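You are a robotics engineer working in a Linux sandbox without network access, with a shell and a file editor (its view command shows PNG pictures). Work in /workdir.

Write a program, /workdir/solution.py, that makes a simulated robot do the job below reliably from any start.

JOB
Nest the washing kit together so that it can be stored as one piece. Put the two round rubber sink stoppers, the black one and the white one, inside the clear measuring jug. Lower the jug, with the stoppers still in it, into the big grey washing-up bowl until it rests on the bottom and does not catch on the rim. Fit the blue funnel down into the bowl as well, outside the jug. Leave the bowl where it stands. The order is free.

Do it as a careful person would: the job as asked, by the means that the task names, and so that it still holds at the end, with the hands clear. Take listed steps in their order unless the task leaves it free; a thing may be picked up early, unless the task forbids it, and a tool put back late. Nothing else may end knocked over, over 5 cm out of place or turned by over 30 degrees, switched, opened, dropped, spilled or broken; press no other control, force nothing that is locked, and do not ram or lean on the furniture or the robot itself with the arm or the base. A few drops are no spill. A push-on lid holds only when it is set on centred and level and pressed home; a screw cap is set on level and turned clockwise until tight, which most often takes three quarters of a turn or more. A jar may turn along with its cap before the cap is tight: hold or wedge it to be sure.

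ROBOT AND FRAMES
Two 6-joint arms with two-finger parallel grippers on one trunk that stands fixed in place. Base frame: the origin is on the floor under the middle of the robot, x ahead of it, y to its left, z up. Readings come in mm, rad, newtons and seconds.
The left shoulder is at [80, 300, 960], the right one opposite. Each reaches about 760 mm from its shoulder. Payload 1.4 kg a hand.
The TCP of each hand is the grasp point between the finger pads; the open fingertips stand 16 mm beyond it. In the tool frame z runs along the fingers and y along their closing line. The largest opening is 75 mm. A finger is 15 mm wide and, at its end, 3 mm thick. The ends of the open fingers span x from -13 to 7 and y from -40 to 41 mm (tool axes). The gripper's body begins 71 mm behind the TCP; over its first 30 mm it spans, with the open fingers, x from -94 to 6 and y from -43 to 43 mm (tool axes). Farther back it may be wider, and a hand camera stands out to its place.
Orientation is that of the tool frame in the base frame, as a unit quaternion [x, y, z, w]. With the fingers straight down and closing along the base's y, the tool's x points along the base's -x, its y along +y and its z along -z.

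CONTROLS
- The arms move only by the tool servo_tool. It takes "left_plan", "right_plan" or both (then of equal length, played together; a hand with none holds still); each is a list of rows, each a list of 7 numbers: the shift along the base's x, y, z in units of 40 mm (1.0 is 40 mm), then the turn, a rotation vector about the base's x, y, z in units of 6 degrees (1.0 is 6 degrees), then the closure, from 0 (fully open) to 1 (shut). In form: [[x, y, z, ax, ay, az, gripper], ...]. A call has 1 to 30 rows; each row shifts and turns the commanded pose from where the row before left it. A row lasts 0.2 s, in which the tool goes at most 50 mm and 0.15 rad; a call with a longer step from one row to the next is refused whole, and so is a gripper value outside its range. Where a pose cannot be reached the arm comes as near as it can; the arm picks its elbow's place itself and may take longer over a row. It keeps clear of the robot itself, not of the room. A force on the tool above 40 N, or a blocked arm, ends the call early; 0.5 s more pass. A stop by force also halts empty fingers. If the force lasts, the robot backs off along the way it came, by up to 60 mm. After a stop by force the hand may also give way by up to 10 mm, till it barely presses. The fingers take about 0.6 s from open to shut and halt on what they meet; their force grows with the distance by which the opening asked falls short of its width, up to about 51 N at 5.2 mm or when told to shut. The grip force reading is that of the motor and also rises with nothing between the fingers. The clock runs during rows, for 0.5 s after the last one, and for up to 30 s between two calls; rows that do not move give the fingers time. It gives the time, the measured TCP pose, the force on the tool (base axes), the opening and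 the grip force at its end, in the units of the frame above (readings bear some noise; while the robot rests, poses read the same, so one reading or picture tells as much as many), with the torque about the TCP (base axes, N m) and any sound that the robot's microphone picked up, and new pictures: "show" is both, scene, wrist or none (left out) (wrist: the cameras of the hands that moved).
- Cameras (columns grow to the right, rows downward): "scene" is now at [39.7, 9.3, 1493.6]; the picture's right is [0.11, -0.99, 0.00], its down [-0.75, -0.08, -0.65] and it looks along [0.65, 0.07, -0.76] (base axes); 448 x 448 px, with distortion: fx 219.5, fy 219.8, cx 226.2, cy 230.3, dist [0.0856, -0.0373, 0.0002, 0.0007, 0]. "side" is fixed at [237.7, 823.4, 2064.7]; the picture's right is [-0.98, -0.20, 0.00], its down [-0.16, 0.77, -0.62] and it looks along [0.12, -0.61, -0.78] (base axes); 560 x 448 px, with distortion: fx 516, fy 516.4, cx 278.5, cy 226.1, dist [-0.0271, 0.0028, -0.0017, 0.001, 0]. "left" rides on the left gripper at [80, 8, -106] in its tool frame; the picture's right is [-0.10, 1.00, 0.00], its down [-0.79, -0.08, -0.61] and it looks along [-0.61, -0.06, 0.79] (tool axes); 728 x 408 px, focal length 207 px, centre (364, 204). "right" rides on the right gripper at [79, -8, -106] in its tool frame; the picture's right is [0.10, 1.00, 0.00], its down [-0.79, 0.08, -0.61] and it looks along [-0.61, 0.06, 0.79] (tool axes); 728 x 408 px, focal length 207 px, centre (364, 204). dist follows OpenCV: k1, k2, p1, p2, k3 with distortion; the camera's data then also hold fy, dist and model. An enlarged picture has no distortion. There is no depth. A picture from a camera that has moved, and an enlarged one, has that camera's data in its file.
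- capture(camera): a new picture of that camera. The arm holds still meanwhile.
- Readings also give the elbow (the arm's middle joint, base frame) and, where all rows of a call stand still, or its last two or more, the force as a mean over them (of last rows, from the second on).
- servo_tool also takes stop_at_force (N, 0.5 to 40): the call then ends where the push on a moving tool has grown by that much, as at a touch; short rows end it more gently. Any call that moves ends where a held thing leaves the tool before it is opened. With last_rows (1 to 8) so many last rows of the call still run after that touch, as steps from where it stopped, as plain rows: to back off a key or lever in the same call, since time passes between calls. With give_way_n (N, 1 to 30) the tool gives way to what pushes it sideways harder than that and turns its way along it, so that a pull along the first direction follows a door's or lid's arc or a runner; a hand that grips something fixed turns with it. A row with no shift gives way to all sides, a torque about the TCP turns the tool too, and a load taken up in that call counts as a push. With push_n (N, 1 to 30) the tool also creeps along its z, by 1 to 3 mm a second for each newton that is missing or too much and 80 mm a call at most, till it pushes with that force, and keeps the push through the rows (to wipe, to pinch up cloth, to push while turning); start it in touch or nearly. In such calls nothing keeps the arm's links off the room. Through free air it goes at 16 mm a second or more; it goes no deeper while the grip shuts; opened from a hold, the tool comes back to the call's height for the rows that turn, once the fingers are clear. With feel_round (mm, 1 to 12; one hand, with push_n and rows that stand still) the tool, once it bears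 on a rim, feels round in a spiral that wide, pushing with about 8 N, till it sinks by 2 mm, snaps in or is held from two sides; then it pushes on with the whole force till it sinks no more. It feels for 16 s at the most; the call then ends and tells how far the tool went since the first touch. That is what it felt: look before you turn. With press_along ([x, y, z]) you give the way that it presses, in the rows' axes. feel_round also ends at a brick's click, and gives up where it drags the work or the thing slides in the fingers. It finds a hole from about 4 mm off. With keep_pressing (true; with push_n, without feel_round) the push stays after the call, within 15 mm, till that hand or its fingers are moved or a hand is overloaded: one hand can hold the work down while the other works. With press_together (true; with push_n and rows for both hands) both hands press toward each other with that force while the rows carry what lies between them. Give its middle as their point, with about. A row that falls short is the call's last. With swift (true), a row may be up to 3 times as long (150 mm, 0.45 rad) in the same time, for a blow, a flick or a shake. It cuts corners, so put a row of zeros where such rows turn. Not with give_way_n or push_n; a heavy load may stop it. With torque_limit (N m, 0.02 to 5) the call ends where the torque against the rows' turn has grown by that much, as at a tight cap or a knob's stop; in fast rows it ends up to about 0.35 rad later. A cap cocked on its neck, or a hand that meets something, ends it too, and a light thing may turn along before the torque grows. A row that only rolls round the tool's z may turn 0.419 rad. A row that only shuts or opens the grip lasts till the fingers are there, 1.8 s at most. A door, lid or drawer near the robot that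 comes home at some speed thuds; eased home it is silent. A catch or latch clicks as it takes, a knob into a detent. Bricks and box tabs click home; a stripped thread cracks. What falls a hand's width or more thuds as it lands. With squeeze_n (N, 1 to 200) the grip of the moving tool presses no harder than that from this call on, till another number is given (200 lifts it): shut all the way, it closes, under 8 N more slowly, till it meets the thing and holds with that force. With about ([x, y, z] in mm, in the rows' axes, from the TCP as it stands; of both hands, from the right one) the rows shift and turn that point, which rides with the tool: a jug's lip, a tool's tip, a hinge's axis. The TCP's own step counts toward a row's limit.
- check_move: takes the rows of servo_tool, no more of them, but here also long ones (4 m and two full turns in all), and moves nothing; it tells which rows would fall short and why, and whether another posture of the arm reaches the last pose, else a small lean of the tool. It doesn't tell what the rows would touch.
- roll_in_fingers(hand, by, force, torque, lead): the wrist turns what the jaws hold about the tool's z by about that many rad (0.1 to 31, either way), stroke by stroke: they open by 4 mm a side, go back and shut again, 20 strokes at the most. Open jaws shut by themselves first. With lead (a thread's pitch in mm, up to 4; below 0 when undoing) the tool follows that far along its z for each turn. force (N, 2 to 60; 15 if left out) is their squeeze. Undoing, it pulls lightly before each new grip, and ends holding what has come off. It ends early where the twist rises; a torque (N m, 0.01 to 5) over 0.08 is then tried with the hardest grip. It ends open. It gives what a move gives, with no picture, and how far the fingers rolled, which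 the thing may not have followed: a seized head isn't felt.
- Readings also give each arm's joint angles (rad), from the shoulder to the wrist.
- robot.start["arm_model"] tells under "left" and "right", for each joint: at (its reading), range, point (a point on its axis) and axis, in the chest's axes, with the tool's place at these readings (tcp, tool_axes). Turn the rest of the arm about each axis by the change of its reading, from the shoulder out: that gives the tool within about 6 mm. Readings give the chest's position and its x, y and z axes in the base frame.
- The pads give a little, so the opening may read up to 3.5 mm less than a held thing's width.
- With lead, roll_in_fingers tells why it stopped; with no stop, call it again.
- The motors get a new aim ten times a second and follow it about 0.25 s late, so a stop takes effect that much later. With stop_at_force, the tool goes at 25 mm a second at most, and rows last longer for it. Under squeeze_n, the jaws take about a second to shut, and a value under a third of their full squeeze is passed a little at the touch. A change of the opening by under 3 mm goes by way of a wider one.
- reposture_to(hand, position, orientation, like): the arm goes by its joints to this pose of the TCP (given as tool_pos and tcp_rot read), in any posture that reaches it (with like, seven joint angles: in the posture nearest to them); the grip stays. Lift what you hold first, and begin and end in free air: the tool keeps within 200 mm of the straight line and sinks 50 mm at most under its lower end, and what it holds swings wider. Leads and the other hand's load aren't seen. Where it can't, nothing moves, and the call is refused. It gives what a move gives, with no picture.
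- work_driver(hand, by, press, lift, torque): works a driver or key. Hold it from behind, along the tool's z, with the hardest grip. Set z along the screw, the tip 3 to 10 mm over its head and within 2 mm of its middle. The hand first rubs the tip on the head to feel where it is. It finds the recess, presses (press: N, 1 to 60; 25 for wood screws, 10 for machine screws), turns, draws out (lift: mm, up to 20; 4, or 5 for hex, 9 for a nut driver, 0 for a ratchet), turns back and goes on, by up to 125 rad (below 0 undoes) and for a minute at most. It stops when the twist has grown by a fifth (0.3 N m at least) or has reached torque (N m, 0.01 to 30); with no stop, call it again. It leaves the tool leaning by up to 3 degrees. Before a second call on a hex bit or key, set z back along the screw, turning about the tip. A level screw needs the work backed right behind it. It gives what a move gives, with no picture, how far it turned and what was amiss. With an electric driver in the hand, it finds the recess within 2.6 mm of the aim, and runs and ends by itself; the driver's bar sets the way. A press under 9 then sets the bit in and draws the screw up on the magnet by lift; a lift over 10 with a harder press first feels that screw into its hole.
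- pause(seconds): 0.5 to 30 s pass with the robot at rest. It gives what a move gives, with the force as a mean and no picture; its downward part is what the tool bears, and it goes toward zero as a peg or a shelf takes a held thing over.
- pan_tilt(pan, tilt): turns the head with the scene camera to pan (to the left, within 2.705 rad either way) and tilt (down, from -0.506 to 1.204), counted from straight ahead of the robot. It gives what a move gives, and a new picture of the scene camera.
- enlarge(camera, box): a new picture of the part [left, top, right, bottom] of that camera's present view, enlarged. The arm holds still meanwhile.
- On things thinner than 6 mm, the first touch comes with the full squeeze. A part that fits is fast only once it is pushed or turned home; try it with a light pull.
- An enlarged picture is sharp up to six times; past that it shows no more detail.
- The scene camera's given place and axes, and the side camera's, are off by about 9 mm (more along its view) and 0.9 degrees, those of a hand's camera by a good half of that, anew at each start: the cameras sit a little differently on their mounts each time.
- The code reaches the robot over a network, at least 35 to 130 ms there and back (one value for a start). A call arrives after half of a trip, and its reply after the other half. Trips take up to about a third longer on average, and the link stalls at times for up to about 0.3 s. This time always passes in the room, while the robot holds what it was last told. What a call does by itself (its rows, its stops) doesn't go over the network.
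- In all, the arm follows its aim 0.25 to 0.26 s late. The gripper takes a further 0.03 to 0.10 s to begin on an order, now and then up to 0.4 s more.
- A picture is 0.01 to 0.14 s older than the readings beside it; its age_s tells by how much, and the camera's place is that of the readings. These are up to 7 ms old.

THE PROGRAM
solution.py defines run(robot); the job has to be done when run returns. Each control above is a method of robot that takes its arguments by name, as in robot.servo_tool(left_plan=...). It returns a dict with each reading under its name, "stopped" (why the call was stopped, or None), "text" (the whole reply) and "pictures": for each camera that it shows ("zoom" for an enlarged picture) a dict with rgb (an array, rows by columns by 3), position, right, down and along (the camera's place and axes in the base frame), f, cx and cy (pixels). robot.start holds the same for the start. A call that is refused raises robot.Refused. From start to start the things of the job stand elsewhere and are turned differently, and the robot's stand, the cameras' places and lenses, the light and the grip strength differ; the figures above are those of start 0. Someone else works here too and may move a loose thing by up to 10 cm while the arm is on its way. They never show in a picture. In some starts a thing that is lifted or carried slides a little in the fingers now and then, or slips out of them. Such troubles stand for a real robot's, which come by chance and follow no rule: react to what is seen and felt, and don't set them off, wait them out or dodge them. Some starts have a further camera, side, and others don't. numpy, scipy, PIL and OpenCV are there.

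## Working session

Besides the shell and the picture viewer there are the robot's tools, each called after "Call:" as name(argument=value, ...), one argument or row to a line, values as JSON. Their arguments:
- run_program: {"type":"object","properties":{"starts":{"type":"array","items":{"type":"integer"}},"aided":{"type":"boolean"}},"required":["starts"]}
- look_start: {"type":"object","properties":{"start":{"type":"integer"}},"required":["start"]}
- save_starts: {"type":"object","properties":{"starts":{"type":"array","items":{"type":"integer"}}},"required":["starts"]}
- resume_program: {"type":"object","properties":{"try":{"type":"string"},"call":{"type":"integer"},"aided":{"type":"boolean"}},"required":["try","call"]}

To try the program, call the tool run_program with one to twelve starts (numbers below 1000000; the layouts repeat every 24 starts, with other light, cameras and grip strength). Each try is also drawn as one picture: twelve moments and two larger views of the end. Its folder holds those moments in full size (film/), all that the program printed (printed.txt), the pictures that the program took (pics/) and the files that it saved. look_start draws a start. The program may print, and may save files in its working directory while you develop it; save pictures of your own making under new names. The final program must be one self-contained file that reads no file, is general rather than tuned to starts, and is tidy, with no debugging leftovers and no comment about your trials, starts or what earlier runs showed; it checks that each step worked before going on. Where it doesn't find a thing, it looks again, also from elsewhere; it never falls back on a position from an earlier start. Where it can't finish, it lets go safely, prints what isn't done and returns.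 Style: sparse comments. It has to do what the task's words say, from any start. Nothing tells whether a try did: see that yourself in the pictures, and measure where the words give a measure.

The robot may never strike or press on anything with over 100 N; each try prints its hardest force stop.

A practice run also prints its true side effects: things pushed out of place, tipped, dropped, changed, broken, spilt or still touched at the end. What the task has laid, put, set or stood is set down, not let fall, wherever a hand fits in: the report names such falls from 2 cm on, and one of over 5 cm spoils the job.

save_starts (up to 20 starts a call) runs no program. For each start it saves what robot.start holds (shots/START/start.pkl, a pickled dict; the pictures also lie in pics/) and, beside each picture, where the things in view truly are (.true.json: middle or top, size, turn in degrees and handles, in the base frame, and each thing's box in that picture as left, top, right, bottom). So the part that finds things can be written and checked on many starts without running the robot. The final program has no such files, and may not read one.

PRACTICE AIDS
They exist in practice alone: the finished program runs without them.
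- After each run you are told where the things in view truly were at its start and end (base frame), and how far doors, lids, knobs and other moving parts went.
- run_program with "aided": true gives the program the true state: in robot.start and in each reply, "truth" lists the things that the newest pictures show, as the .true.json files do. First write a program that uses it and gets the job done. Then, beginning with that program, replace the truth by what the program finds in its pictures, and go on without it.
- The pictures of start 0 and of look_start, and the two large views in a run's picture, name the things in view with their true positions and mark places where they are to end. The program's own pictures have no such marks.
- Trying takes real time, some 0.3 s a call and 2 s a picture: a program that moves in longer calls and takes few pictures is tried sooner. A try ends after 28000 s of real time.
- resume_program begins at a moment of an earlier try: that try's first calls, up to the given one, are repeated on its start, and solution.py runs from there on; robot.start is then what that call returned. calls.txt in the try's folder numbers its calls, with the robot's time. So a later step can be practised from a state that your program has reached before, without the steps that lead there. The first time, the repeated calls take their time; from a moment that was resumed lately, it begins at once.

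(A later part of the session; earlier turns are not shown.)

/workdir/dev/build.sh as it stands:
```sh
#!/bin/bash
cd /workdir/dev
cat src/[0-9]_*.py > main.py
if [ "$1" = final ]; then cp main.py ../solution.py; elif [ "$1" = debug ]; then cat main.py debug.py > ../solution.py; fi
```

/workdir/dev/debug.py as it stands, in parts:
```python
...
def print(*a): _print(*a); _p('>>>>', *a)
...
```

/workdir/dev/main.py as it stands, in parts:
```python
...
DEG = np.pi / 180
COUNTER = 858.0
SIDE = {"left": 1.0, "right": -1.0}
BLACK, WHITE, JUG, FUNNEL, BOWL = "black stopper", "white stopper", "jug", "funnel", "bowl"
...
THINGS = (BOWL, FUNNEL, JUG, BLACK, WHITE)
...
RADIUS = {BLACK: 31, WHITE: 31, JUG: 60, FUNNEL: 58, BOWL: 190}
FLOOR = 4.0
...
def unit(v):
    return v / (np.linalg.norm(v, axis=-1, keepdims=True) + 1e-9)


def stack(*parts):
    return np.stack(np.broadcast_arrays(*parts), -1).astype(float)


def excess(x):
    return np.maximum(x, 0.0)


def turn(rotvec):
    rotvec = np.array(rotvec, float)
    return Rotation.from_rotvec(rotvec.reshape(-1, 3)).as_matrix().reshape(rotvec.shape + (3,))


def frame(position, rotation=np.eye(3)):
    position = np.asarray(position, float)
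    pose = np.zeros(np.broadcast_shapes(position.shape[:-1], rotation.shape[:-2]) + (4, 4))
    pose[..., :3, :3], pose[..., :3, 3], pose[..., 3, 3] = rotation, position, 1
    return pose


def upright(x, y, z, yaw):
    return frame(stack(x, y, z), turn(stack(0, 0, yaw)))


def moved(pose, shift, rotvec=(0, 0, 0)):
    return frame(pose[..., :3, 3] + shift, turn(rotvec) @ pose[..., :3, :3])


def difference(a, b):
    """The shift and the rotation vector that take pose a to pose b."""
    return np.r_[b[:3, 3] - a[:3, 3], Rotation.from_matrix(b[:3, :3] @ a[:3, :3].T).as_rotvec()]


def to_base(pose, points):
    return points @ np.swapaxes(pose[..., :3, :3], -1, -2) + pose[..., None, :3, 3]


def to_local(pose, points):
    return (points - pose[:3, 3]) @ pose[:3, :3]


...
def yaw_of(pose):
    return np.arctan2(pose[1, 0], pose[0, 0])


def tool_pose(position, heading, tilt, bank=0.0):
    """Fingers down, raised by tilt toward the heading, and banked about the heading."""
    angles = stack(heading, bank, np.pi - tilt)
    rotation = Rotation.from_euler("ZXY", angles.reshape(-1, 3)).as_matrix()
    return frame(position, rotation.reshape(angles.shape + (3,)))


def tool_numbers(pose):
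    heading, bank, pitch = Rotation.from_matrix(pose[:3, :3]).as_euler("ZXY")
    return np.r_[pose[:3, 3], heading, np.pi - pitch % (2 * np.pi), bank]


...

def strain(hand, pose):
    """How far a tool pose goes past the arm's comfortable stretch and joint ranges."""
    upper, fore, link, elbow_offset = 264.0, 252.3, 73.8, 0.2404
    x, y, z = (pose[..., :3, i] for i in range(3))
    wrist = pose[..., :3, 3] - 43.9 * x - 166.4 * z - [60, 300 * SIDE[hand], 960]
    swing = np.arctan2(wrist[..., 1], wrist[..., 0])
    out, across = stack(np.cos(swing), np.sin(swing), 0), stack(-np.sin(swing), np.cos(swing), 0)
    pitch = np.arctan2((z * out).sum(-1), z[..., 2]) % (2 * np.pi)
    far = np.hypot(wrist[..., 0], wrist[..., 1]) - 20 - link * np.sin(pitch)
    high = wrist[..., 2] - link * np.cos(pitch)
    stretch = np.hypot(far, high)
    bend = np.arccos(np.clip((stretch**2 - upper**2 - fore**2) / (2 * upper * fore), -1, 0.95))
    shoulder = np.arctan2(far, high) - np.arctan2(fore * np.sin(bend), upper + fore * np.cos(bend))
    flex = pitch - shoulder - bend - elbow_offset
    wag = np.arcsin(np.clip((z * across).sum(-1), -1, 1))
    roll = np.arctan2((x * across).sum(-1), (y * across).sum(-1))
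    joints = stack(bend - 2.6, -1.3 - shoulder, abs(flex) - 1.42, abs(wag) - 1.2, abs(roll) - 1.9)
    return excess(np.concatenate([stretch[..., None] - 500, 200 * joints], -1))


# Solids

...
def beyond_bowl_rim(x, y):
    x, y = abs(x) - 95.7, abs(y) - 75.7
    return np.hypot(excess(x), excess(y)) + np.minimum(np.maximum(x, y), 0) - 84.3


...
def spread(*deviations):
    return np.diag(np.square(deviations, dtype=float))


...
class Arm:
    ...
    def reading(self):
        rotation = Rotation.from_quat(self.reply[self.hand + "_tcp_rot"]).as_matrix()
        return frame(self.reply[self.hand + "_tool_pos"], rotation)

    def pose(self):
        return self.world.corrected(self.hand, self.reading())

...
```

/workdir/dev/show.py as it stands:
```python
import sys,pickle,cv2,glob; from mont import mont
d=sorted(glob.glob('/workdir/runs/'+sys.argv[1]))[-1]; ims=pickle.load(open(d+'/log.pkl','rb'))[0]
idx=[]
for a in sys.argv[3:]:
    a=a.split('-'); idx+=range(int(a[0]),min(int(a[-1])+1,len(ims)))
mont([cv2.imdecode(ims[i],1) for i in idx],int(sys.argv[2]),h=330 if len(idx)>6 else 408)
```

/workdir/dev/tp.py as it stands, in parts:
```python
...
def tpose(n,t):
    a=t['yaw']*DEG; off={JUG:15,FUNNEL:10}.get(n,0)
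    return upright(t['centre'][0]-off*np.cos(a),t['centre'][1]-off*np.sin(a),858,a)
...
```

View /workdir/runs/009_start4/film.png

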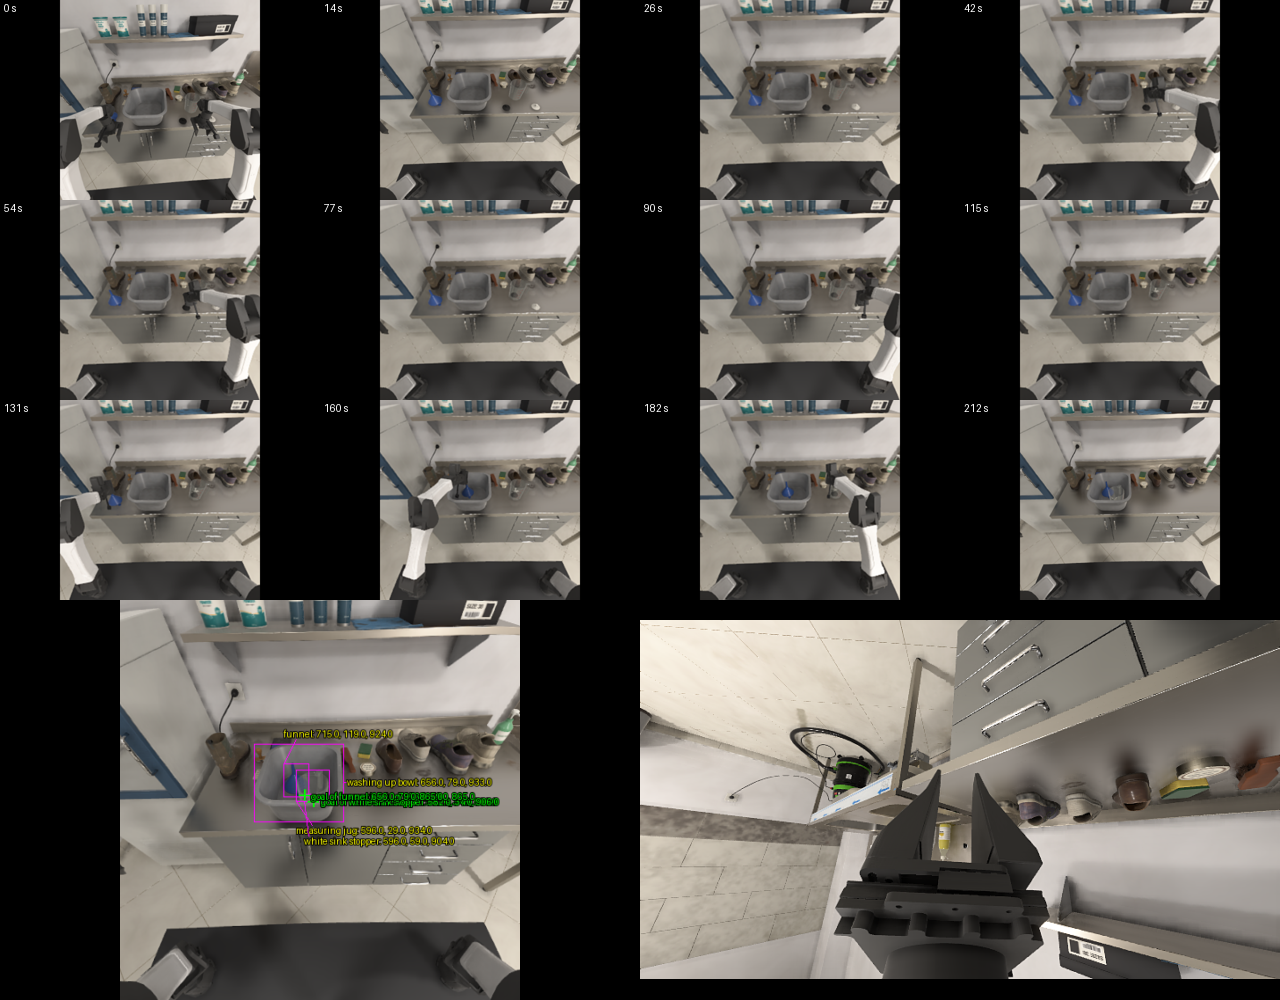

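```bash
cd /workdir/dev; python show.py '009_start4' 4 33-46; python -c "
import cv2; print(cv2.imread('v.png').shape)"
```

```text
(1320, 2352, 3)
```

View /workdir/dev/v.png

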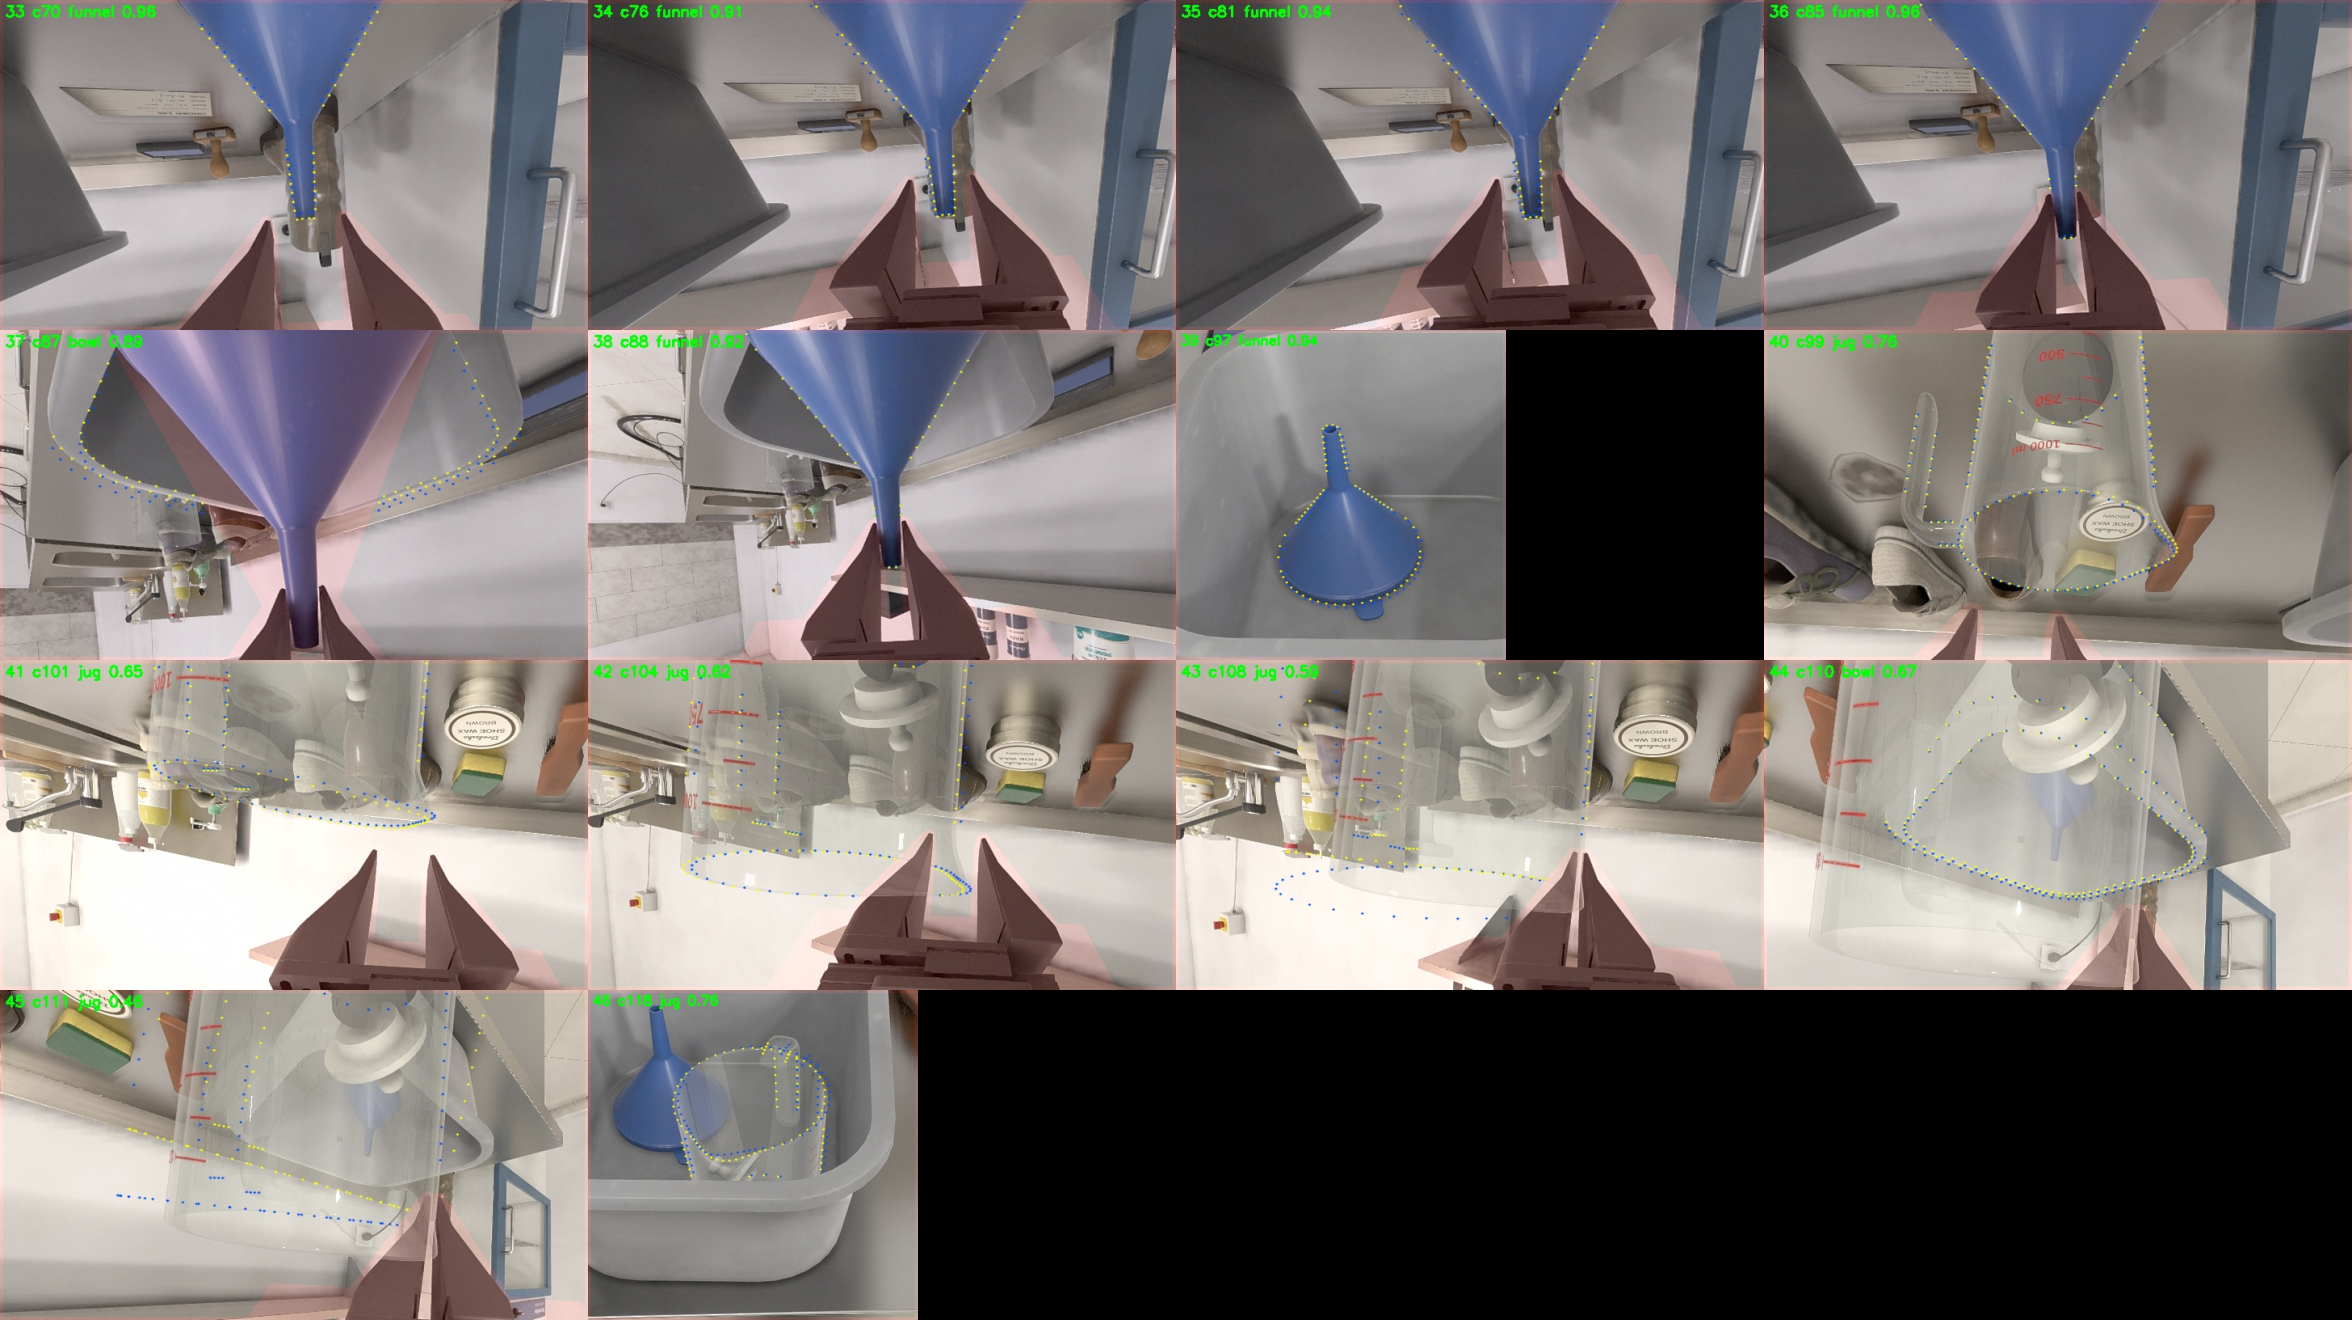

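```bash
cd /workdir/dev; cat > tj.py <<'E'
import pickle,glob,numpy as np
from main import *; from tp import tpose
from scipy.optimize import least_squares
np.set_printoptions(precision=1,suppress=True,linewidth=220)
def jac(hand,pose):
    upper, fore, link, elbow_offset = 264.0, 252.3, 73.8, 0.2404
    x,y,z=(pose[:3,i] for i in range(3)); root=np.array([60,300*SIDE[hand],960.])
    w=pose[:3,3]-43.9*x-166.4*z-root
    sw=np.arctan2(w[1],w[0]); out=np.array([np.cos(sw),np.sin(sw),0]); ac=np.array([-np.sin(sw),np.cos(sw),0]); up=np.array([0,0,1.])
    pitch=np.arctan2(z@out,z[2])%(2*np.pi); d=out*np.sin(pitch)+up*np.cos(pitch)
    p4=w-link*d; v=p4-20*out; st=np.linalg.norm(v)
    bend=np.arccos(np.clip((st**2-upper**2-fore**2)/(2*upper*fore),-1,1)); sh=np.arctan2(v@out,v[2])-np.arctan2(fore*np.sin(bend),upper+fore*np.cos(bend))
    p3=20*out+upper*(out*np.sin(sh)+up*np.cos(sh))
    A=np.array([up,ac,ac,ac,np.cross(ac,d),z]); P=np.array([0*up,20*out,p3,p4,w,w])+root
    return np.vstack([np.cross(A,pose[:3,3]-P).T,A.T])
if __name__=='__main__':
  for d in sorted(glob.glob('../runs/009_*')):
    I,L,M,O=pickle.load(open(d+'/log.pkl','rb'))
    for h in ('right','left'):
        S=[o for o in O if o[0]==h and o[5] is not None and o[5]['tilt']<2]
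        def res(v,mode,raw=False):
            out=[]
            for eye,rd,name,rel,noise,t,_ in S:
                if mode==0: m=frame(rd[:3,3]+v[:3],rd[:3,:3]@turn(v[3:6]))
                else:
                    e=jac(h,rd)@v[:6]; m=moved(rd,e[:3],e[3:])@frame(v[9:12],turn(v[6:9]))
                T=tpose(name,t); T[2,3]=t['foot_top_z'][0]
                r=difference(T,m@rel); 
                if name not in (JUG,BOWL): r[5]=0
                if name==BOWL: r=difference(T@upright(0,0,0,np.pi),m@rel) if abs(r[5])>1.5 else r
                if name not in (JUG,BOWL): r[3:5]=np.cross([0,0,1],(m@rel)[:3,2])[:2]
                out.append(r if raw else np.linalg.solve(np.linalg.cholesky(noise),r))
            if raw: return np.array(out)
            pr=v/np.array([5,5,9,.05,.05,.05]) if mode==0 else v/np.array([.01,.015,.02,.04,.03,.03,.01,.01,.01,1,1,1])
            return np.r_[np.ravel(out),pr]
        for mode,n in ((0,6),(1,12)):
            s=least_squares(res,np.zeros(n),args=(mode,),x_scale='jac'); R=res(s.x,mode,True)
            print(d[-7:],h,mode,len(S),'cost %.0f'%s.cost,'rms',np.sqrt((R**2).mean(0))*[1,1,1,57,57,57], (s.x*[1,1,1,57,57,57]) if mode==0 else np.r_[s.x[:9]*57,s.x[9:]])
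        if d.endswith(('t5','t4')):
            for o,r in zip(S,R): print('      ',o[2][:6],r*[1,1,1,57,57,57],np.sqrt(np.diag(o[4]))[:5]*[1,1,1,57,57])
E
python tj.py
```

```text
_start0 right 0 12 cost 46 rms [1.9 1.4 0.8 0.6 0.9 0.9] [-1.4 -0.9  1.7 -0.2 -0.2  1.4]
_start0 right 1 12 cost 37 rms [1.6 1.  0.7 0.5 0.9 1. ] [-0.  -0.   0.1 -0.3  0.7  1.5 -0.6  0.3  0.   0.6  0.6 -2. ]
_start0 left 0 4 cost 30 rms [1.2 2.3 2.1 1.  0.7 2.7] [ 0.1 -5.9 -9.7 -4.   4.  -2.9]
_start0 left 1 4 cost 22 rms [1.3 2.2 1.3 0.5 0.5 1.1] [-0.9  1.9 -1.6  3.1 -1.6 -0.9 -1.3 -0.2 -0.  -1.  -0.5  1. ]
start12 right 0 14 cost 380 rms [4.3 4.5 4.3 1.  1.1 2.4] [  1.3  -2.6 -10.9   2.5   3.3   2. ]
start12 right 1 14 cost 179 rms [3.3 3.2 2.3 0.6 0.6 1.2] [-0.8  2.2 -1.9  3.6  0.4  0.8  0.3 -0.9 -0.6 -3.3  2.7 -2. ]
start12 left 0 4 cost 5 rms [0.2 0.7 1.1 0.2 0.7 0.5] [-3.4  3.5  3.9  0.3 -2.1  1.9]
start12 left 1 4 cost 8 rms [0.8 1.  1.4 0.2 0.4 0.5] [ 0.5 -1.1  0.9 -1.   0.3  2.   0.5 -0.5  0.1  0.2  0.3 -0.4]
start14 right 0 14 cost 158 rms [2.5 3.1 2.7 0.8 0.7 1. ] [-0.4  1.7 -9.9  2.2  4.3  2.7]
start14 right 1 14 cost 79 rms [2.1 2.3 1.2 0.3 0.5 0.6] [ 0.5  1.8 -2.2  2.7  1.6  1.4  0.5  1.6  0.2  0.9 -0.2 -0.4]
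start14 left 0 4 cost 8 rms [2.5 2.5 1.6 1.1 1.2 0.5] [-1.7  0.6  2.7  1.7 -0.1 -0.3]
start14 left 1 4 cost 11 rms [2.6 2.8 1.2 1.  1.4 0.4] [ 0.3 -0.5  0.3 -0.2  1.  -0.1  0.7  0.2 -0.1  0.1  0.4 -0. ]
start19 right 0 12 cost 39 rms [1.5 1.4 1.5 0.3 0.4 0.8] [-1.6 -0.5 -1.3  1.2  0.7  0.1]
start19 right 1 12 cost 15 rms [0.9 1.1 0.5 0.2 0.4 0.7] [-0.   0.7 -1.1  1.3  0.8  0.4  0.2  0.  -0.2  0.5  1.  -0.7]
start19 left 0 5 cost 15 rms [1.2 1.1 2.5 0.2 0.8 1.1] [ 1.5 -1.4 -9.9 -1.9  3.  -1.3]
start19 left 1 5 cost 16 rms [1.1 1.5 1.6 0.4 0.9 0.8] [-0.8  1.2 -0.4  0.9 -2.3 -0.8 -0.1  0.9  0.  -0.2 -0.5 -0.2]
_start4 right 0 12 cost 16 rms [0.5 0.9 1.1 0.5 0.4 0.7] [-0.1 -1.3 -1.2 -0.7  0.7 -1.2]
_start4 right 1 12 cost 14 rms [0.5 1.  0.6 0.4 0.3 0.7] [-0.1  0.6 -0.7  0.4 -0.4 -1.3 -0.4  0.4  0.   0.7 -0.6 -1. ]
       black  [ 0.6  1.7 -0.6  0.1  0.2  0. ] [2.1 1.1 2.  1.7 1.7]
       black  [ 1.  -0.4 -0.4 -0.2  0.1  0. ] [2.3 1.1 2.1 1.7 1.7]
       black  [ 0.6  0.3 -0.4 -0.2  0.3  0. ] [2.1 1.1 1.6 1.7 1.7]
       jug [-0.2  0.8 -0.6  0.2  0.5 -1. ] [1.6 1.1 1.7 0.7 0.7]
       white  [ 0.3  0.5 -0.3 -0.3  0.3  0. ] [2.2 1.1 2.  1.7 1.7]
       white  [-0.4 -0.1 -0.2 -0.5  0.3  0. ] [2.3 1.1 2.1 1.7 1.7]
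       white  [ 0.1  0.3 -1.  -0.6  0.4  0. ] [2.1 1.1 1.6 1.7 1.7]
       jug [-0.6 -0.4  0.2 -0.1  0.6 -1.6] [1.7 1.2 1.7 0.7 0.7]
       jug [ 0.5 -1.  -0.5 -1.2  0.2 -1.2] [1.6 1.  1.8 0.7 0.7]
       jug [-0.2  1.2  0.7  0.2 -0.1  0.1] [1.2 1.2 1.4 0.7 0.7]
       jug [ 0.1 -1.9  1.2 -0.1 -0.2 -0.1] [1.2 1.2 1.2 0.7 0.7]
       bowl [ 0.8  1.  -0.2  0.2  0.5  0.4] [2.3 1.6 2.3 0.7 0.7]
_start4 left 0 5 cost 15 rms [1.4 1.3 2.  0.2 1.6 0.1] [ 1.4  0.2 -5.3 -0.1  1.4 -1.2]
_start4 left 1 5 cost 13 rms [1.1 1.3 1.8 0.4 1.5 0.3] [-0.1  1.  -0.9  0.9 -0.3 -1.  -0.4  0.5 -0.1 -0.1 -0.1  0.1]
       funnel [ 0.7 -0.4 -2.2  0.3  0.1  0. ] [1.5 1.  1.6 0.8 0.8]
       funnel [ 1.  -1.2  1.2  0.1 -0.3  0. ] [2.5 1.1 1.2 0.8 1.6]
       funnel [ 0.6  0.5  0.1  0.6 -2.2  0. ] [3.4 1.2 1.1 0.9 1.6]
       funnel [ 1.2  1.9  0.9  0.6 -2.6  0. ] [2.1 1.1 1.1 0.8 1.1]
       bowl [ 1.6 -1.8 -3.  -0.1 -0.   0.7] [1.6 1.6 2.1 0.7 0.7]
_start5 right 0 11 cost 26 rms [0.8 1.5 1.  0.4 0.6 1.2] [  3.6  -1.2 -14.9  -1.2   5.2  -3.2]
_start5 right 1 11 cost 41 rms [1.4 1.8 1.1 0.4 0.4 1.2] [-0.4  2.2 -1.6  2.  -1.4 -2.8 -0.7  1.5 -0.1 -0.2 -0.7  0.8]
       black  [-1.7  3.4 -1.1  0.7  0.   0. ] [2.3 1.1 1.7 2.  1.8]
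       black  [-1.8  2.7  1.2  0.5 -0.2  0. ] [2.6 1.1 1.5 1.8 1.7]
       black  [-2.1  0.6 -0.3  0.5 -0.5  0. ] [2.4 1.1 1.2 1.7 1.7]
       jug [-1.3 -2.7  1.   0.3 -0.3  3.4] [1.7 1.1 1.5 0.7 0.7]
       white  [-0.9 -0.7  0.7  0.3 -0.2  0. ] [2.4 1.  2.  1.7 1.7]
       white  [-1.2 -0.3  1.9  0.2 -0.4  0. ] [2.6 1.  1.6 1.7 1.7]
       white  [-1.9 -0.6 -0.1  0.2 -0.5  0. ] [2.6 1.  1.3 1.8 1.8]
       white  [-1.   0.1  0.9  0.2 -0.3  0. ] [2.4 1.  1.9 1.7 1.7]
       white  [-0.9  0.1  1.7  0.3 -0.5  0. ] [2.6 1.  1.6 1.7 1.7]
       white  [-1.  -2.  -0.4  0.4 -0.6  0. ] [2.5 1.  1.2 1.7 1.7]
       jug [-1.4 -1.9  1.5  0.5 -0.3  2. ] [1.7 1.1 1.5 0.7 0.7]
_start5 left 0 4 cost 52 rms [7.  2.2 4.7 1.3 1.7 0.6] [ -1.3  -1.3 -24.4   1.    4.6  -4.2]
_start5 left 1 4 cost 25 rms [1.8 1.  2.1 0.6 1.3 0.5] [-0.9  2.7 -1.7  3.1 -2.5 -2.8  0.6  0.7 -0.2  0.6 -0.2  0. ]
       funnel [ 0.7  1.4 -3.4  0.7 -1.3  0. ] [1.5 1.  1.4 1.6 0.9]
       funnel [-1.4 -0.3  1.3 -0.7 -1.9  0. ] [4.2 1.4 1.3 0.9 2.2]
       funnel [-2.9  0.2  1.7 -0.6 -1.2  0. ] [3.8 1.4 1.2 1.  1.6]
       bowl [ 1.5 -1.4 -0.9  0.5 -0.3  1. ] [2.4 1.5 2.1 0.7 0.7]
```

```bash
cd /workdir/dev; cat > tj2.py <<'E'
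from tj import *
tot={}
for d in sorted(glob.glob('../runs/009_*')):
    I,L,M,O=pickle.load(open(d+'/log.pkl','rb'))
    for h in ('right','left'):
        S=[o for o in O if o[0]==h and o[5] is not None and o[5]['tilt']<2]
        JJ=[jac(h,o[1]) for o in S]
        def res(u,sig,raw=False):
            out=[]; v=u*sig
            for (eye,rd,name,rel,noise,t,_),J in zip(S,JJ):
                g=-J[2]/400
                e=J@(v[:6]+v[15]*g); W=frame([-44,0,-166.])
                m=moved(rd,e[:3]+v[16:19],e[3:])@W@frame([0,0,0],turn(v[12:15]))@np.linalg.inv(W)@frame(v[9:12],turn(v[6:9]))
                T=tpose(name,t); T[2,3]=t['foot_top_z'][0]
                r=difference(T,m@rel); 
                if name not in (JUG,BOWL): r[5]=0
                if name==BOWL: r=difference(T@upright(0,0,0,np.pi),m@rel) if abs(r[5])>1.5 else r
                if name not in (JUG,BOWL): r[3:5]=np.cross([0,0,1],(m@rel)[:3,2])[:2]
                out.append(r if raw else np.linalg.solve(np.linalg.cholesky(noise),r))
            return np.array(out) if raw else np.r_[np.ravel(out),u]
        cam=[.008]*3+[1]*3
        modes=dict(joint=[.01,.015,.02,.04,.03,.03]+cam+[0]*7, wrist=[0]*6+cam+[.04]*3+[0]*4, both=[.008]*6+cam+[.04]*3+[0]*4,wshift=[0]*6+cam+[.04]*3+[0,3,3,3], grav=[.008]*6+cam+[.04]*3+[.01,0,0,0])
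        for k,sig in modes.items():
            sig=np.array(sig); s=least_squares(res,np.zeros(19),args=(sig,)); R=res(s.x,sig,True); v=s.x*sig; tot[k]=tot.get(k,0)+s.cost
            if k in('both',): print(d[-7:],h[0],k,'cost %.0f'%s.cost,'rms',np.sqrt((R**2).mean(0))*[1,1,1,57,57,57],v[:6]*57,v[6:9]*57,v[9:12],v[12:16]*57)
            if k=='both' and d.endswith(('12','14')) and h=='right':
                for o,r in zip(S,R): print('      ',o[2][:6],r*[1,1,1,57,57,57],tool_numbers(o[1])*[1,1,1,57,57,57])
print(tot)
E
python tj2.py
```

```text
_start0 r both cost 36 rms [1.6 1.  0.8 0.5 0.9 1. ] [-0.3 -0.   0.  -0.2  0.5  0.1] [ 0.  -0.2  0. ] [-0.   0.  -1.5] [-0.7  0.4  1.3  0. ]
_start0 l both cost 31 rms [1.2 2.3 0.9 0.5 0.8 1.6] [-1.1  0.8  0.3  1.2  0.1 -0.1] [-0.7  0.6  0.1] [-0.9 -1.   0.4] [-2.7  0.2 -2.   0. ]
start12 r both cost 198 rms [3.2 3.1 2.5 0.4 0.7 1. ] [-1.   1.5 -0.5  2.9  0.4  0. ] [ 1.2  1.  -0.3] [-2.3  2.  -1.9] [-1.3 -1.5 -0.2  0. ]
       black  [-5.8  2.8  3.1  0.3  0.5  0. ] [ 401.4 -117.8  944.1   27.2   45.1    0.3]
       black  [-3.   2.9  0.7  0.2  0.4  0. ] [ 391.8 -107.9  944.6   10.6   32.3    1.2]
       black  [-2.7  1.   0.7  0.4  0.7  0. ] [ 403.8 -104.1  903.2   12.2   31.9    2. ]
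       jug [ 0.5 -3.6 -1.6 -0.2  0.7 -0.1] [ 526.3 -242.4 1055.6    5.2   28.2    2. ]
       white  [-5.7 -3.6  1.3 -0.1  0.5  0. ] [ 471.7 -348.3  954.8   -7.2   47.     0.8]
       white  [-4.4 -4.6 -2.5  0.   0.5  0. ] [ 466.8 -349.5  947.    -7.1   23.1    0.2]
       white  [-4.8 -5.4 -3.1  0.1  0.3  0. ] [ 473.9 -351.7  901.8   -7.2   22.4    0.5]
       jug [ 1.  -1.7 -1.6 -0.1  0.5  0.4] [ 512.9 -248.5 1063.8   -2.3   27.1    0.6]
       jug [-1.2  3.3 -1.1  0.5  0.1 -0.1] [ 487.8 -108.9 1076.8   27.    31.8    1.6]
       jug [-3.3 -2.1  3.4 -0.1  0.1 -0.1] [ 505.7  -78.2 1029.9   42.4   52.9   -2. ]
       jug [ 0.   2.7  4.3  1.4 -1.8  0.2] [ 514.3  -73.6 1002.9   42.8   53.4   -3.3]
       jug [ 0.7  1.5  4.   0.3  0.2 -2.5] [ 512.9  -72.3 1003.9   42.9   54.4   -3.7]
       jug [ 0.8  0.8  2.7  0.1  0.4 -2.5] [ 515.   -71.3 1010.9   42.6   54.8   -3.5]
       bowl [ 0.   3.8  1.1  0.1  0.8 -0.6] [ 328.    22.7 1183.1   18.6   49.6   -0.2]
start12 l both cost 9 rms [1.  0.9 1.7 0.1 0.4 0.6] [ 0.6 -0.6  0.3  0.  -0.1  0.1] [ 0.2 -0.5  0. ] [ 0.5  0.3 -0.8] [ 0.7 -0.9  2.4  0. ]
start14 r both cost 99 rms [2.7 2.2 1.3 0.4 0.5 0.5] [ 0.6  1.4 -1.3  1.7  1.1  0.1] [0.3 1.  0. ] [-1.5  0.4  0.2] [1.  1.3 2.  0. ]
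       black  [-3.   1.9  1.6  0.2  0.5  0. ] [ 502.7 -270.5  951.6    5.7   46.2    0. ]
       black  [-3.   1.9 -0.1 -0.1  0.1  0. ] [ 509.8 -255.2  945.4    5.8   36.7    0.4]
       black  [-3.2  2.1 -0.7 -0.1  0.1  0. ] [ 522.2 -252.5  903.     5.8   36.6    0.5]
       jug [ 0.5 -4.8  0.4 -0.2  0.2 -0.3] [ 583.5 -455.4 1049.9  -15.6   42.7    0.5]
       white  [-2.8 -0.8  1.9  0.1 -0.   0. ] [ 516.8 -453.2  958.9  -17.    48.4   -0.2]
       white  [-3.4 -1.8  0.8 -0.2  0.2  0. ] [ 504.5 -447.1  945.8  -16.9   36.5    0. ]
       white  [-3.3 -1.2 -0.4 -0.5  0.1  0. ] [ 516.9 -450.9  903.7  -16.9   36.3    0. ]
       jug [ 1.  -1.3  0.8 -0.1  0.3  0.2] [ 575.2 -451.3 1050.1  -20.9   41.5    0.1]
       jug [-2.6  1.9  0.8  0.3  0.6 -0.2] [ 610.  -353.4 1082.2   -6.    47.     0.4]
       jug [ 0.4 -1.4 -0.6 -0.2 -0.   0.8] [ 617.9 -312.8 1040.6   37.5   52.9   -3. ]
       jug [-2.3 -1.2  1.2 -0.5 -0.  -0.1] [ 636.7 -303.3  994.1   38.6   52.4   -3.7]
       jug [ 4.5  3.2  3.2  0.1 -1.6  0.3] [ 634.6 -300.6 1000.4   37.7   53.    -4.6]
       jug [-2.6 -0.6  1.3 -0.5  0.4  0.3] [ 636.4 -298.8 1007.2   37.3   54.3   -5.2]
       bowl [-0.2  2.8  0.4  0.9 -0.2 -1.6] [ 429.9  -95.7 1188.4   18.7   46.2   -1.7]
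start14 l both cost 11 rms [2.2 2.7 1.4 0.8 1.2 0.3] [ 0.3 -0.4 -0.1  0.   0.  -0. ] [ 0.4  0.1 -0.1] [-0.2  0.5  0.1] [ 1.2  0.3 -0.1  0. ]
start19 r both cost 20 rms [1.  1.1 0.8 0.2 0.4 0.7] [-0.1  0.4 -0.5  0.8  0.7  0. ] [ 0.6  0.1 -0.1] [-0.2  0.9 -0.4] [-0.3  0.2  0.2  0. ]
start19 l both cost 21 rms [1.4 1.5 1.6 0.3 1.  0.9] [-0.7  1.  -0.1 -0.2 -0.5 -0. ] [-0.3  0.5  0. ] [-0.6 -0.4  0.5] [-1.4  1.6 -1.2  0. ]
_start4 r both cost 13 rms [0.4 0.9 0.6 0.5 0.3 0.6] [-0.2  0.4 -0.5 -0.2 -0.2 -0.1] [-0.3 -0.1  0. ] [ 0.1 -0.5 -0.4] [-0.5  1.1 -1.6  0. ]
_start4 l both cost 15 rms [1.  1.3 1.7 0.3 1.6 0.3] [-0.   0.6 -0.3  0.2 -0.1 -0. ] [-0.1  0.4 -0. ] [-0.4 -0.2  0.9] [-0.3  0.5 -1.1  0. ]
_start5 r both cost 46 rms [2.2 1.6 1.3 0.2 0.3 1.2] [-0.2  1.8 -0.9 -0.4 -0.2 -0.1] [-0.4  0.9 -0. ] [-0.7 -0.6  2.2] [-0.8  2.9 -3.   0. ]
_start5 l both cost 39 rms [5.5 1.3 2.1 0.7 1.5 0.4] [-0.1  1.7  0.   0.8 -1.  -0.1] [ 0.3  0.4 -0.2] [0.  0.5 1.9] [ 0.7  1.9 -2.9  0. ]
{'joint': np.float64(469.2443374088917), 'wrist': np.float64(1127.6625490576191), 'both': np.float64(536.7184715577278), 'wshift': np.float64(773.7125936532707), 'grav': np.float64(475.61679511123816)}
```

```bash
cd /workdir/dev; cp -r src src_v1; cp main.py main_v1.py; python - <<'E'
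import re
p='src/1_geometry.py'; s=open(p).read()
a=s.index('def strain(hand, pose):'); b=s.index('# Solids')
s=s[:a]+'''def linkage(hand, pose):
    """The places and the axes of the arm's six joints at a tool pose."""
    upper, fore, link = 264.0, 252.3, 73.8
    fingers = pose[..., :3, 2]
    wrist = to_base(pose, np.array([[-43.9, 0, -166.4]]))[..., 0, :]
    root = np.broadcast_to([60, 300 * SIDE[hand], 960], wrist.shape)
    out = unit((wrist - root) * [1, 1, 0])
    across = np.cross(UP, out)
    stem = unit(fingers - across * dot(fingers, across)[..., None])
    shoulder, knuckle = root + 20 * out, wrist - link * stem
    stretch = np.linalg.norm(knuckle - shoulder, axis=-1, keepdims=True)
    ahead, along = (knuckle - shoulder) / stretch, (stretch**2 + upper**2 - fore**2) / (2 * stretch)
    elbow = shoulder + along * ahead + np.sqrt(np.maximum(upper**2 - along**2, 40**2)) * np.cross(ahead, across)
    return (np.stack([root, shoulder, elbow, knuckle, wrist, wrist], -2),
            np.stack([UP + 0 * out, across, across, across, np.cross(across, stem), fingers], -2))


def jacobian(hand, pose):
    places, axes = linkage(hand, pose)
    return np.concatenate([np.cross(axes, pose[..., None, :3, 3] - places), axes], -1).swapaxes(-1, -2)


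def bent(hand, pose, angles):
    """The tool pose after small turns of the joints."""
    change = (jacobian(hand, pose) @ angles[..., None])[..., 0]
    return moved(pose, change[..., :3], change[..., 3:])


def strain(hand, pose):
    """How far a tool pose goes past the arm's comfortable stretch and joint ranges."""
    places, axes = linkage(hand, pose)
    out, *links = np.moveaxis(np.diff(places[..., :5, :], axis=-2), -2, 0)
    upper, fore, stem = ((np.arctan2(dot(link, unit(out)), link[..., 2]) + 2) % (2 * np.pi) - 2 for link in links)
    x, y, z = (dot(pose[..., :3, i], axes[..., 1, :]) for i in range(3))
    joints = stack(fore - upper - 2.6, -1.3 - upper, abs(stem - fore - 0.24) - 1.42, abs(z) - 0.93,
                   abs(np.arctan2(x, y)) - 1.9)
    stretch = np.linalg.norm(links[0] + links[1], axis=-1, keepdims=True)
    return excess(np.concatenate([stretch - 500, 200 * joints], -1))


'''+s[b:]
s=s.replace('''def stack(*parts):''','''def dot(a, b):
    return (a * b).sum(-1)


def stack(*parts):''').replace('COUNTER = 858.0\n','UP = np.array([0.0, 0.0, 1.0])\nCOUNTER = 858.0\n')
open(p,'w').write(s)
E
cat > src/3_world.py <<'E'


# What is known of the room

class World:
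    """A Kalman filter over the things' poses, the head camera's offset and the arms' joint offsets."""

    STANDING = spread(150, 150, 0.5, 0.003, 0.003, 2)

    def __init__(self):
        self.postures = {hand: tool_pose([380, 300 * side, 900], 0, 0) for hand, side in SIDE.items()}
        gains = [np.linalg.inv(jacobian(hand, pose)) for hand, pose in self.postures.items()]
        arms = [gain @ spread(4, 4, 4, 0.045, 0.05, 0.045) @ gain.T + 0.008**2 * np.eye(6) for gain in gains]
        self.covariance = block_diag(spread(7, 7, 8, 0.014, 0.014, 0.014), *arms, *[self.STANDING] * 5)
        self.blocks = {name: slice(6 * i, 6 * i + 6) for i, name in enumerate(("scene", *SIDE, *THINGS))}
        self.errors = {eye: np.zeros(6) for eye in ("scene", *SIDE)}
        self.things = {}
        self.in_jug = set()

    def corrected(self, eye, pose):
        error = self.errors[eye]
        return bent(eye, pose, error) if eye in SIDE else pose @ frame(error[:3], turn(error[3:]))

    def as_read(self, hand, pose):
        return bent(hand, pose, -self.errors[hand])

    def place(self, name, pose, doubt=STANDING):
        block = self.blocks[name]
        self.covariance[block] = self.covariance[:, block] = 0
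        self.covariance[block, block] = doubt
        self.things[name] = pose

    def stand(self, name, pose):
        """Takes a thing to stand upright somewhere about a pose, on the counter or in the bowl."""
        self.things[name] = pose
        height = COUNTER + FLOOR * (name != BOWL and self.in_bowl(name))
        self.place(name, upright(*pose[:2, 3], height, yaw_of(pose)))

    def hang(self, name, hand, reading, grip, doubt):
        """Takes a thing to sit in a hand, so that it shares the arm's error."""
        self.place(name, self.corrected(hand, reading) @ grip, doubt)
        link = np.eye(len(self.covariance))
        link[self.blocks[name], self.blocks[hand]] = self.sway(hand, reading, name)
        self.covariance = link @ self.covariance @ link.T

    def drift(self, hand, reading):
        """An arm's offsets change with its posture."""
        change = difference(self.postures[hand], reading) * [1, 1, 1, 200, 200, 200]
        size = min(np.linalg.norm(change) / 200, 1)
        self.covariance[self.blocks[hand], self.blocks[hand]] += size * DRIFT
        self.postures[hand] = reading

    def sway(self, eye, reading, name):
        """How an error in what bears a camera moves a thing that is placed by it."""
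        gain = jacobian(eye, reading) if eye in SIDE else np.kron(np.eye(2), reading[:3, :3])
        return leverage(self.things[name][:3, 3] - self.corrected(eye, reading)[:3, 3]) @ gain

    def sensitivity(self, eye, reading, name):
        matrix = np.zeros((6, len(self.covariance)))
        matrix[:, self.blocks[name]], matrix[:, self.blocks[eye]] = np.eye(6), -self.sway(eye, reading, name)
        return matrix

    def doubt(self, eye, reading, name):
        matrix = self.sensitivity(eye, reading, name)
        return matrix @ self.covariance @ matrix.T

    def observe(self, eye, reading, name, pose, noise):
        """Takes in a sighting, unless it is too far from what is known."""
        matrix = self.sensitivity(eye, reading, name)
        surprise = difference(self.things[name], pose)
        weight = np.linalg.inv(self.doubt(eye, reading, name) + noise)
        if surprise @ weight @ surprise > 36:
            return False
        gain = self.covariance @ matrix.T @ weight
        self.covariance -= gain @ matrix @ self.covariance
        change = gain @ surprise
        for key, block in self.blocks.items():
            if key in self.errors:
                self.errors[key] += change[block]
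            elif key in self.things:
                self.things[key] = moved(self.things[key], *change[block].reshape(2, 3))
        return True

    def in_bowl(self, name):
        x, y, _ = to_local(self.things[BOWL], self.things[name][:3, 3])
        return beyond_bowl_rim(x, y) < -30

    def stock_distance(self, points):
        """The distance from the strip behind the kit, where other things stand."""
        bowl = self.things[BOWL][:3, 3]
        result = np.inf
        for side, height in ((1, 190), (-1, 110)):
            front = max([bowl[0] + 115] + [pose[0, 3] + RADIUS[name] + 12 for name, pose in self.things.items()
                                           if side * (pose[1, 3] - bowl[1]) > 170])
            outside = stack(front - points[..., 0], 200 - side * (points[..., 1] - bowl[1]),
                            points[..., 2] - COUNTER - height)
            result = np.minimum(result, outside.max(-1))
        return result


DRIFT = spread(0.005, 0.01, 0.01, 0.012, 0.012, 0.012)
E
python - <<'E'
p='src/1_geometry.py'; s=open(p).read()
s=s.replace('''def to_base(pose, points):''','''def leverage(offset):
    """Turns a small shift and turn of one point into those of another point at an offset from it."""
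    return np.block([[np.eye(3), -np.cross(np.eye(3), offset)], [np.zeros((3, 3)), np.eye(3)]])


def to_base(pose, points):''')
open(p,'w').write(s)
E
./build.sh; cat > tk.py <<'E'
import pickle,glob,numpy as np,main,main_v1
from main import *; from tj import jac
np.set_printoptions(precision=1,suppress=True,linewidth=220)
p=tool_pose([600,-200,1000],.3,.8,.1)
print(abs(jacobian('right',p)-jac('right',p)).max())
r=np.random.default_rng(0); P=tool_pose(r.uniform([200,-500,860],[800,100,1200],(500,3)),r.uniform(-1,1,500),r.uniform(0,1.5,500)); d=abs(strain('right',P)-main_v1.strain('right',P)); print(np.percentile(d,[90,100],axis=0))
v=np.array([1,2,3,.01,.02,-.01]); o=np.array([30,-50,100.]); print(leverage(o)@v, v[:3]+np.cross(v[3:],o))
logs=[pickle.load(open(d+'/log.pkl','rb'))[3] for d in sorted(glob.glob('../runs/009_*'))]
def replay(mod):
    R=[]
    for O in logs:
        w=mod.World()
        for eye,rd,name,rel,noise,t,_ in O:
            if eye!='scene': w.drift(eye,rd)
            pose=w.corrected(eye,rd)@rel
            if name not in w.things or np.linalg.norm((pose-w.things[name])[:2,3])>40: w.stand(name,pose)
            elif eye!='scene':
                s=difference(w.things[name],pose); C=w.doubt(eye,rd,name)+noise
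                R.append(np.r_[s[:3],s[3:5]*57,s@np.linalg.solve(C,s),np.linalg.slogdet(C)[1]])
            w.observe(eye,rd,name,pose,noise)
    R=np.array(R); print('rms',np.sqrt((R[:,:5]**2).mean(0)),'max',abs(R[:,:6]).max(0),'chi %.1f nll %.2f'%(R[:,5].mean(),R[:,5:].sum(1).mean()))
replay(main_v1)
for D in ([5,10,10,12,12,12],[4,7,7,8,8,8],[3,5,5,5,5,5],[5,10,10,6,6,6],[5,5,5,12,12,12],[2,3,3,3,3,3]):
    main.DRIFT=spread(*np.array(D)/1e3); print(D,end=' '); replay(main)
E
python tk.py
```

```text
1.6301939353979833e-07
[[  0.    0.    0.    6.4   0.    0. ]
 [  0.  108.3 228.5 619.3  38.4   0. ]]
[ 2.5  0.7  1.9  0.   0.  -0. ] [2.5 0.7 1.9]
rms [4.7 4.7 4.3 0.9 1.3] max [22.1 16.6 20.9  3.7  6.2 22.8] chi 2.9 nll -3.39
[5, 10, 10, 12, 12, 12] rms [4.1 3.8 3.8 0.6 1.3] max [18.  11.7 20.9  2.4  6.2 20.7] chi 1.9 nll -3.88
[4, 7, 7, 8, 8, 8] rms [4.  3.7 3.7 0.6 1.3] max [18.  11.7 20.9  2.4  6.2 25.6] chi 2.3 nll -4.70
[3, 5, 5, 5, 5, 5] rms [4.  3.6 3.7 0.6 1.3] max [18.  11.7 20.9  2.4  6.2 30.5] chi 2.8 nll -5.25
[5, 10, 10, 6, 6, 6] rms [4.  3.7 3.7 0.6 1.3] max [18.  11.7 20.9  2.4  6.2 24.1] chi 2.3 nll -4.37
[5, 5, 5, 12, 12, 12] rms [4.1 3.8 3.8 0.6 1.3] max [18.  11.7 20.9  2.4  6.2 23.7] chi 2.1 nll -4.53
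[2, 3, 3, 3, 3, 3] rms [4.1 3.5 3.7 0.7 1.3] max [18.  11.7 20.9  2.4  6.2 36.3] chi 3.2 nll -5.72
```

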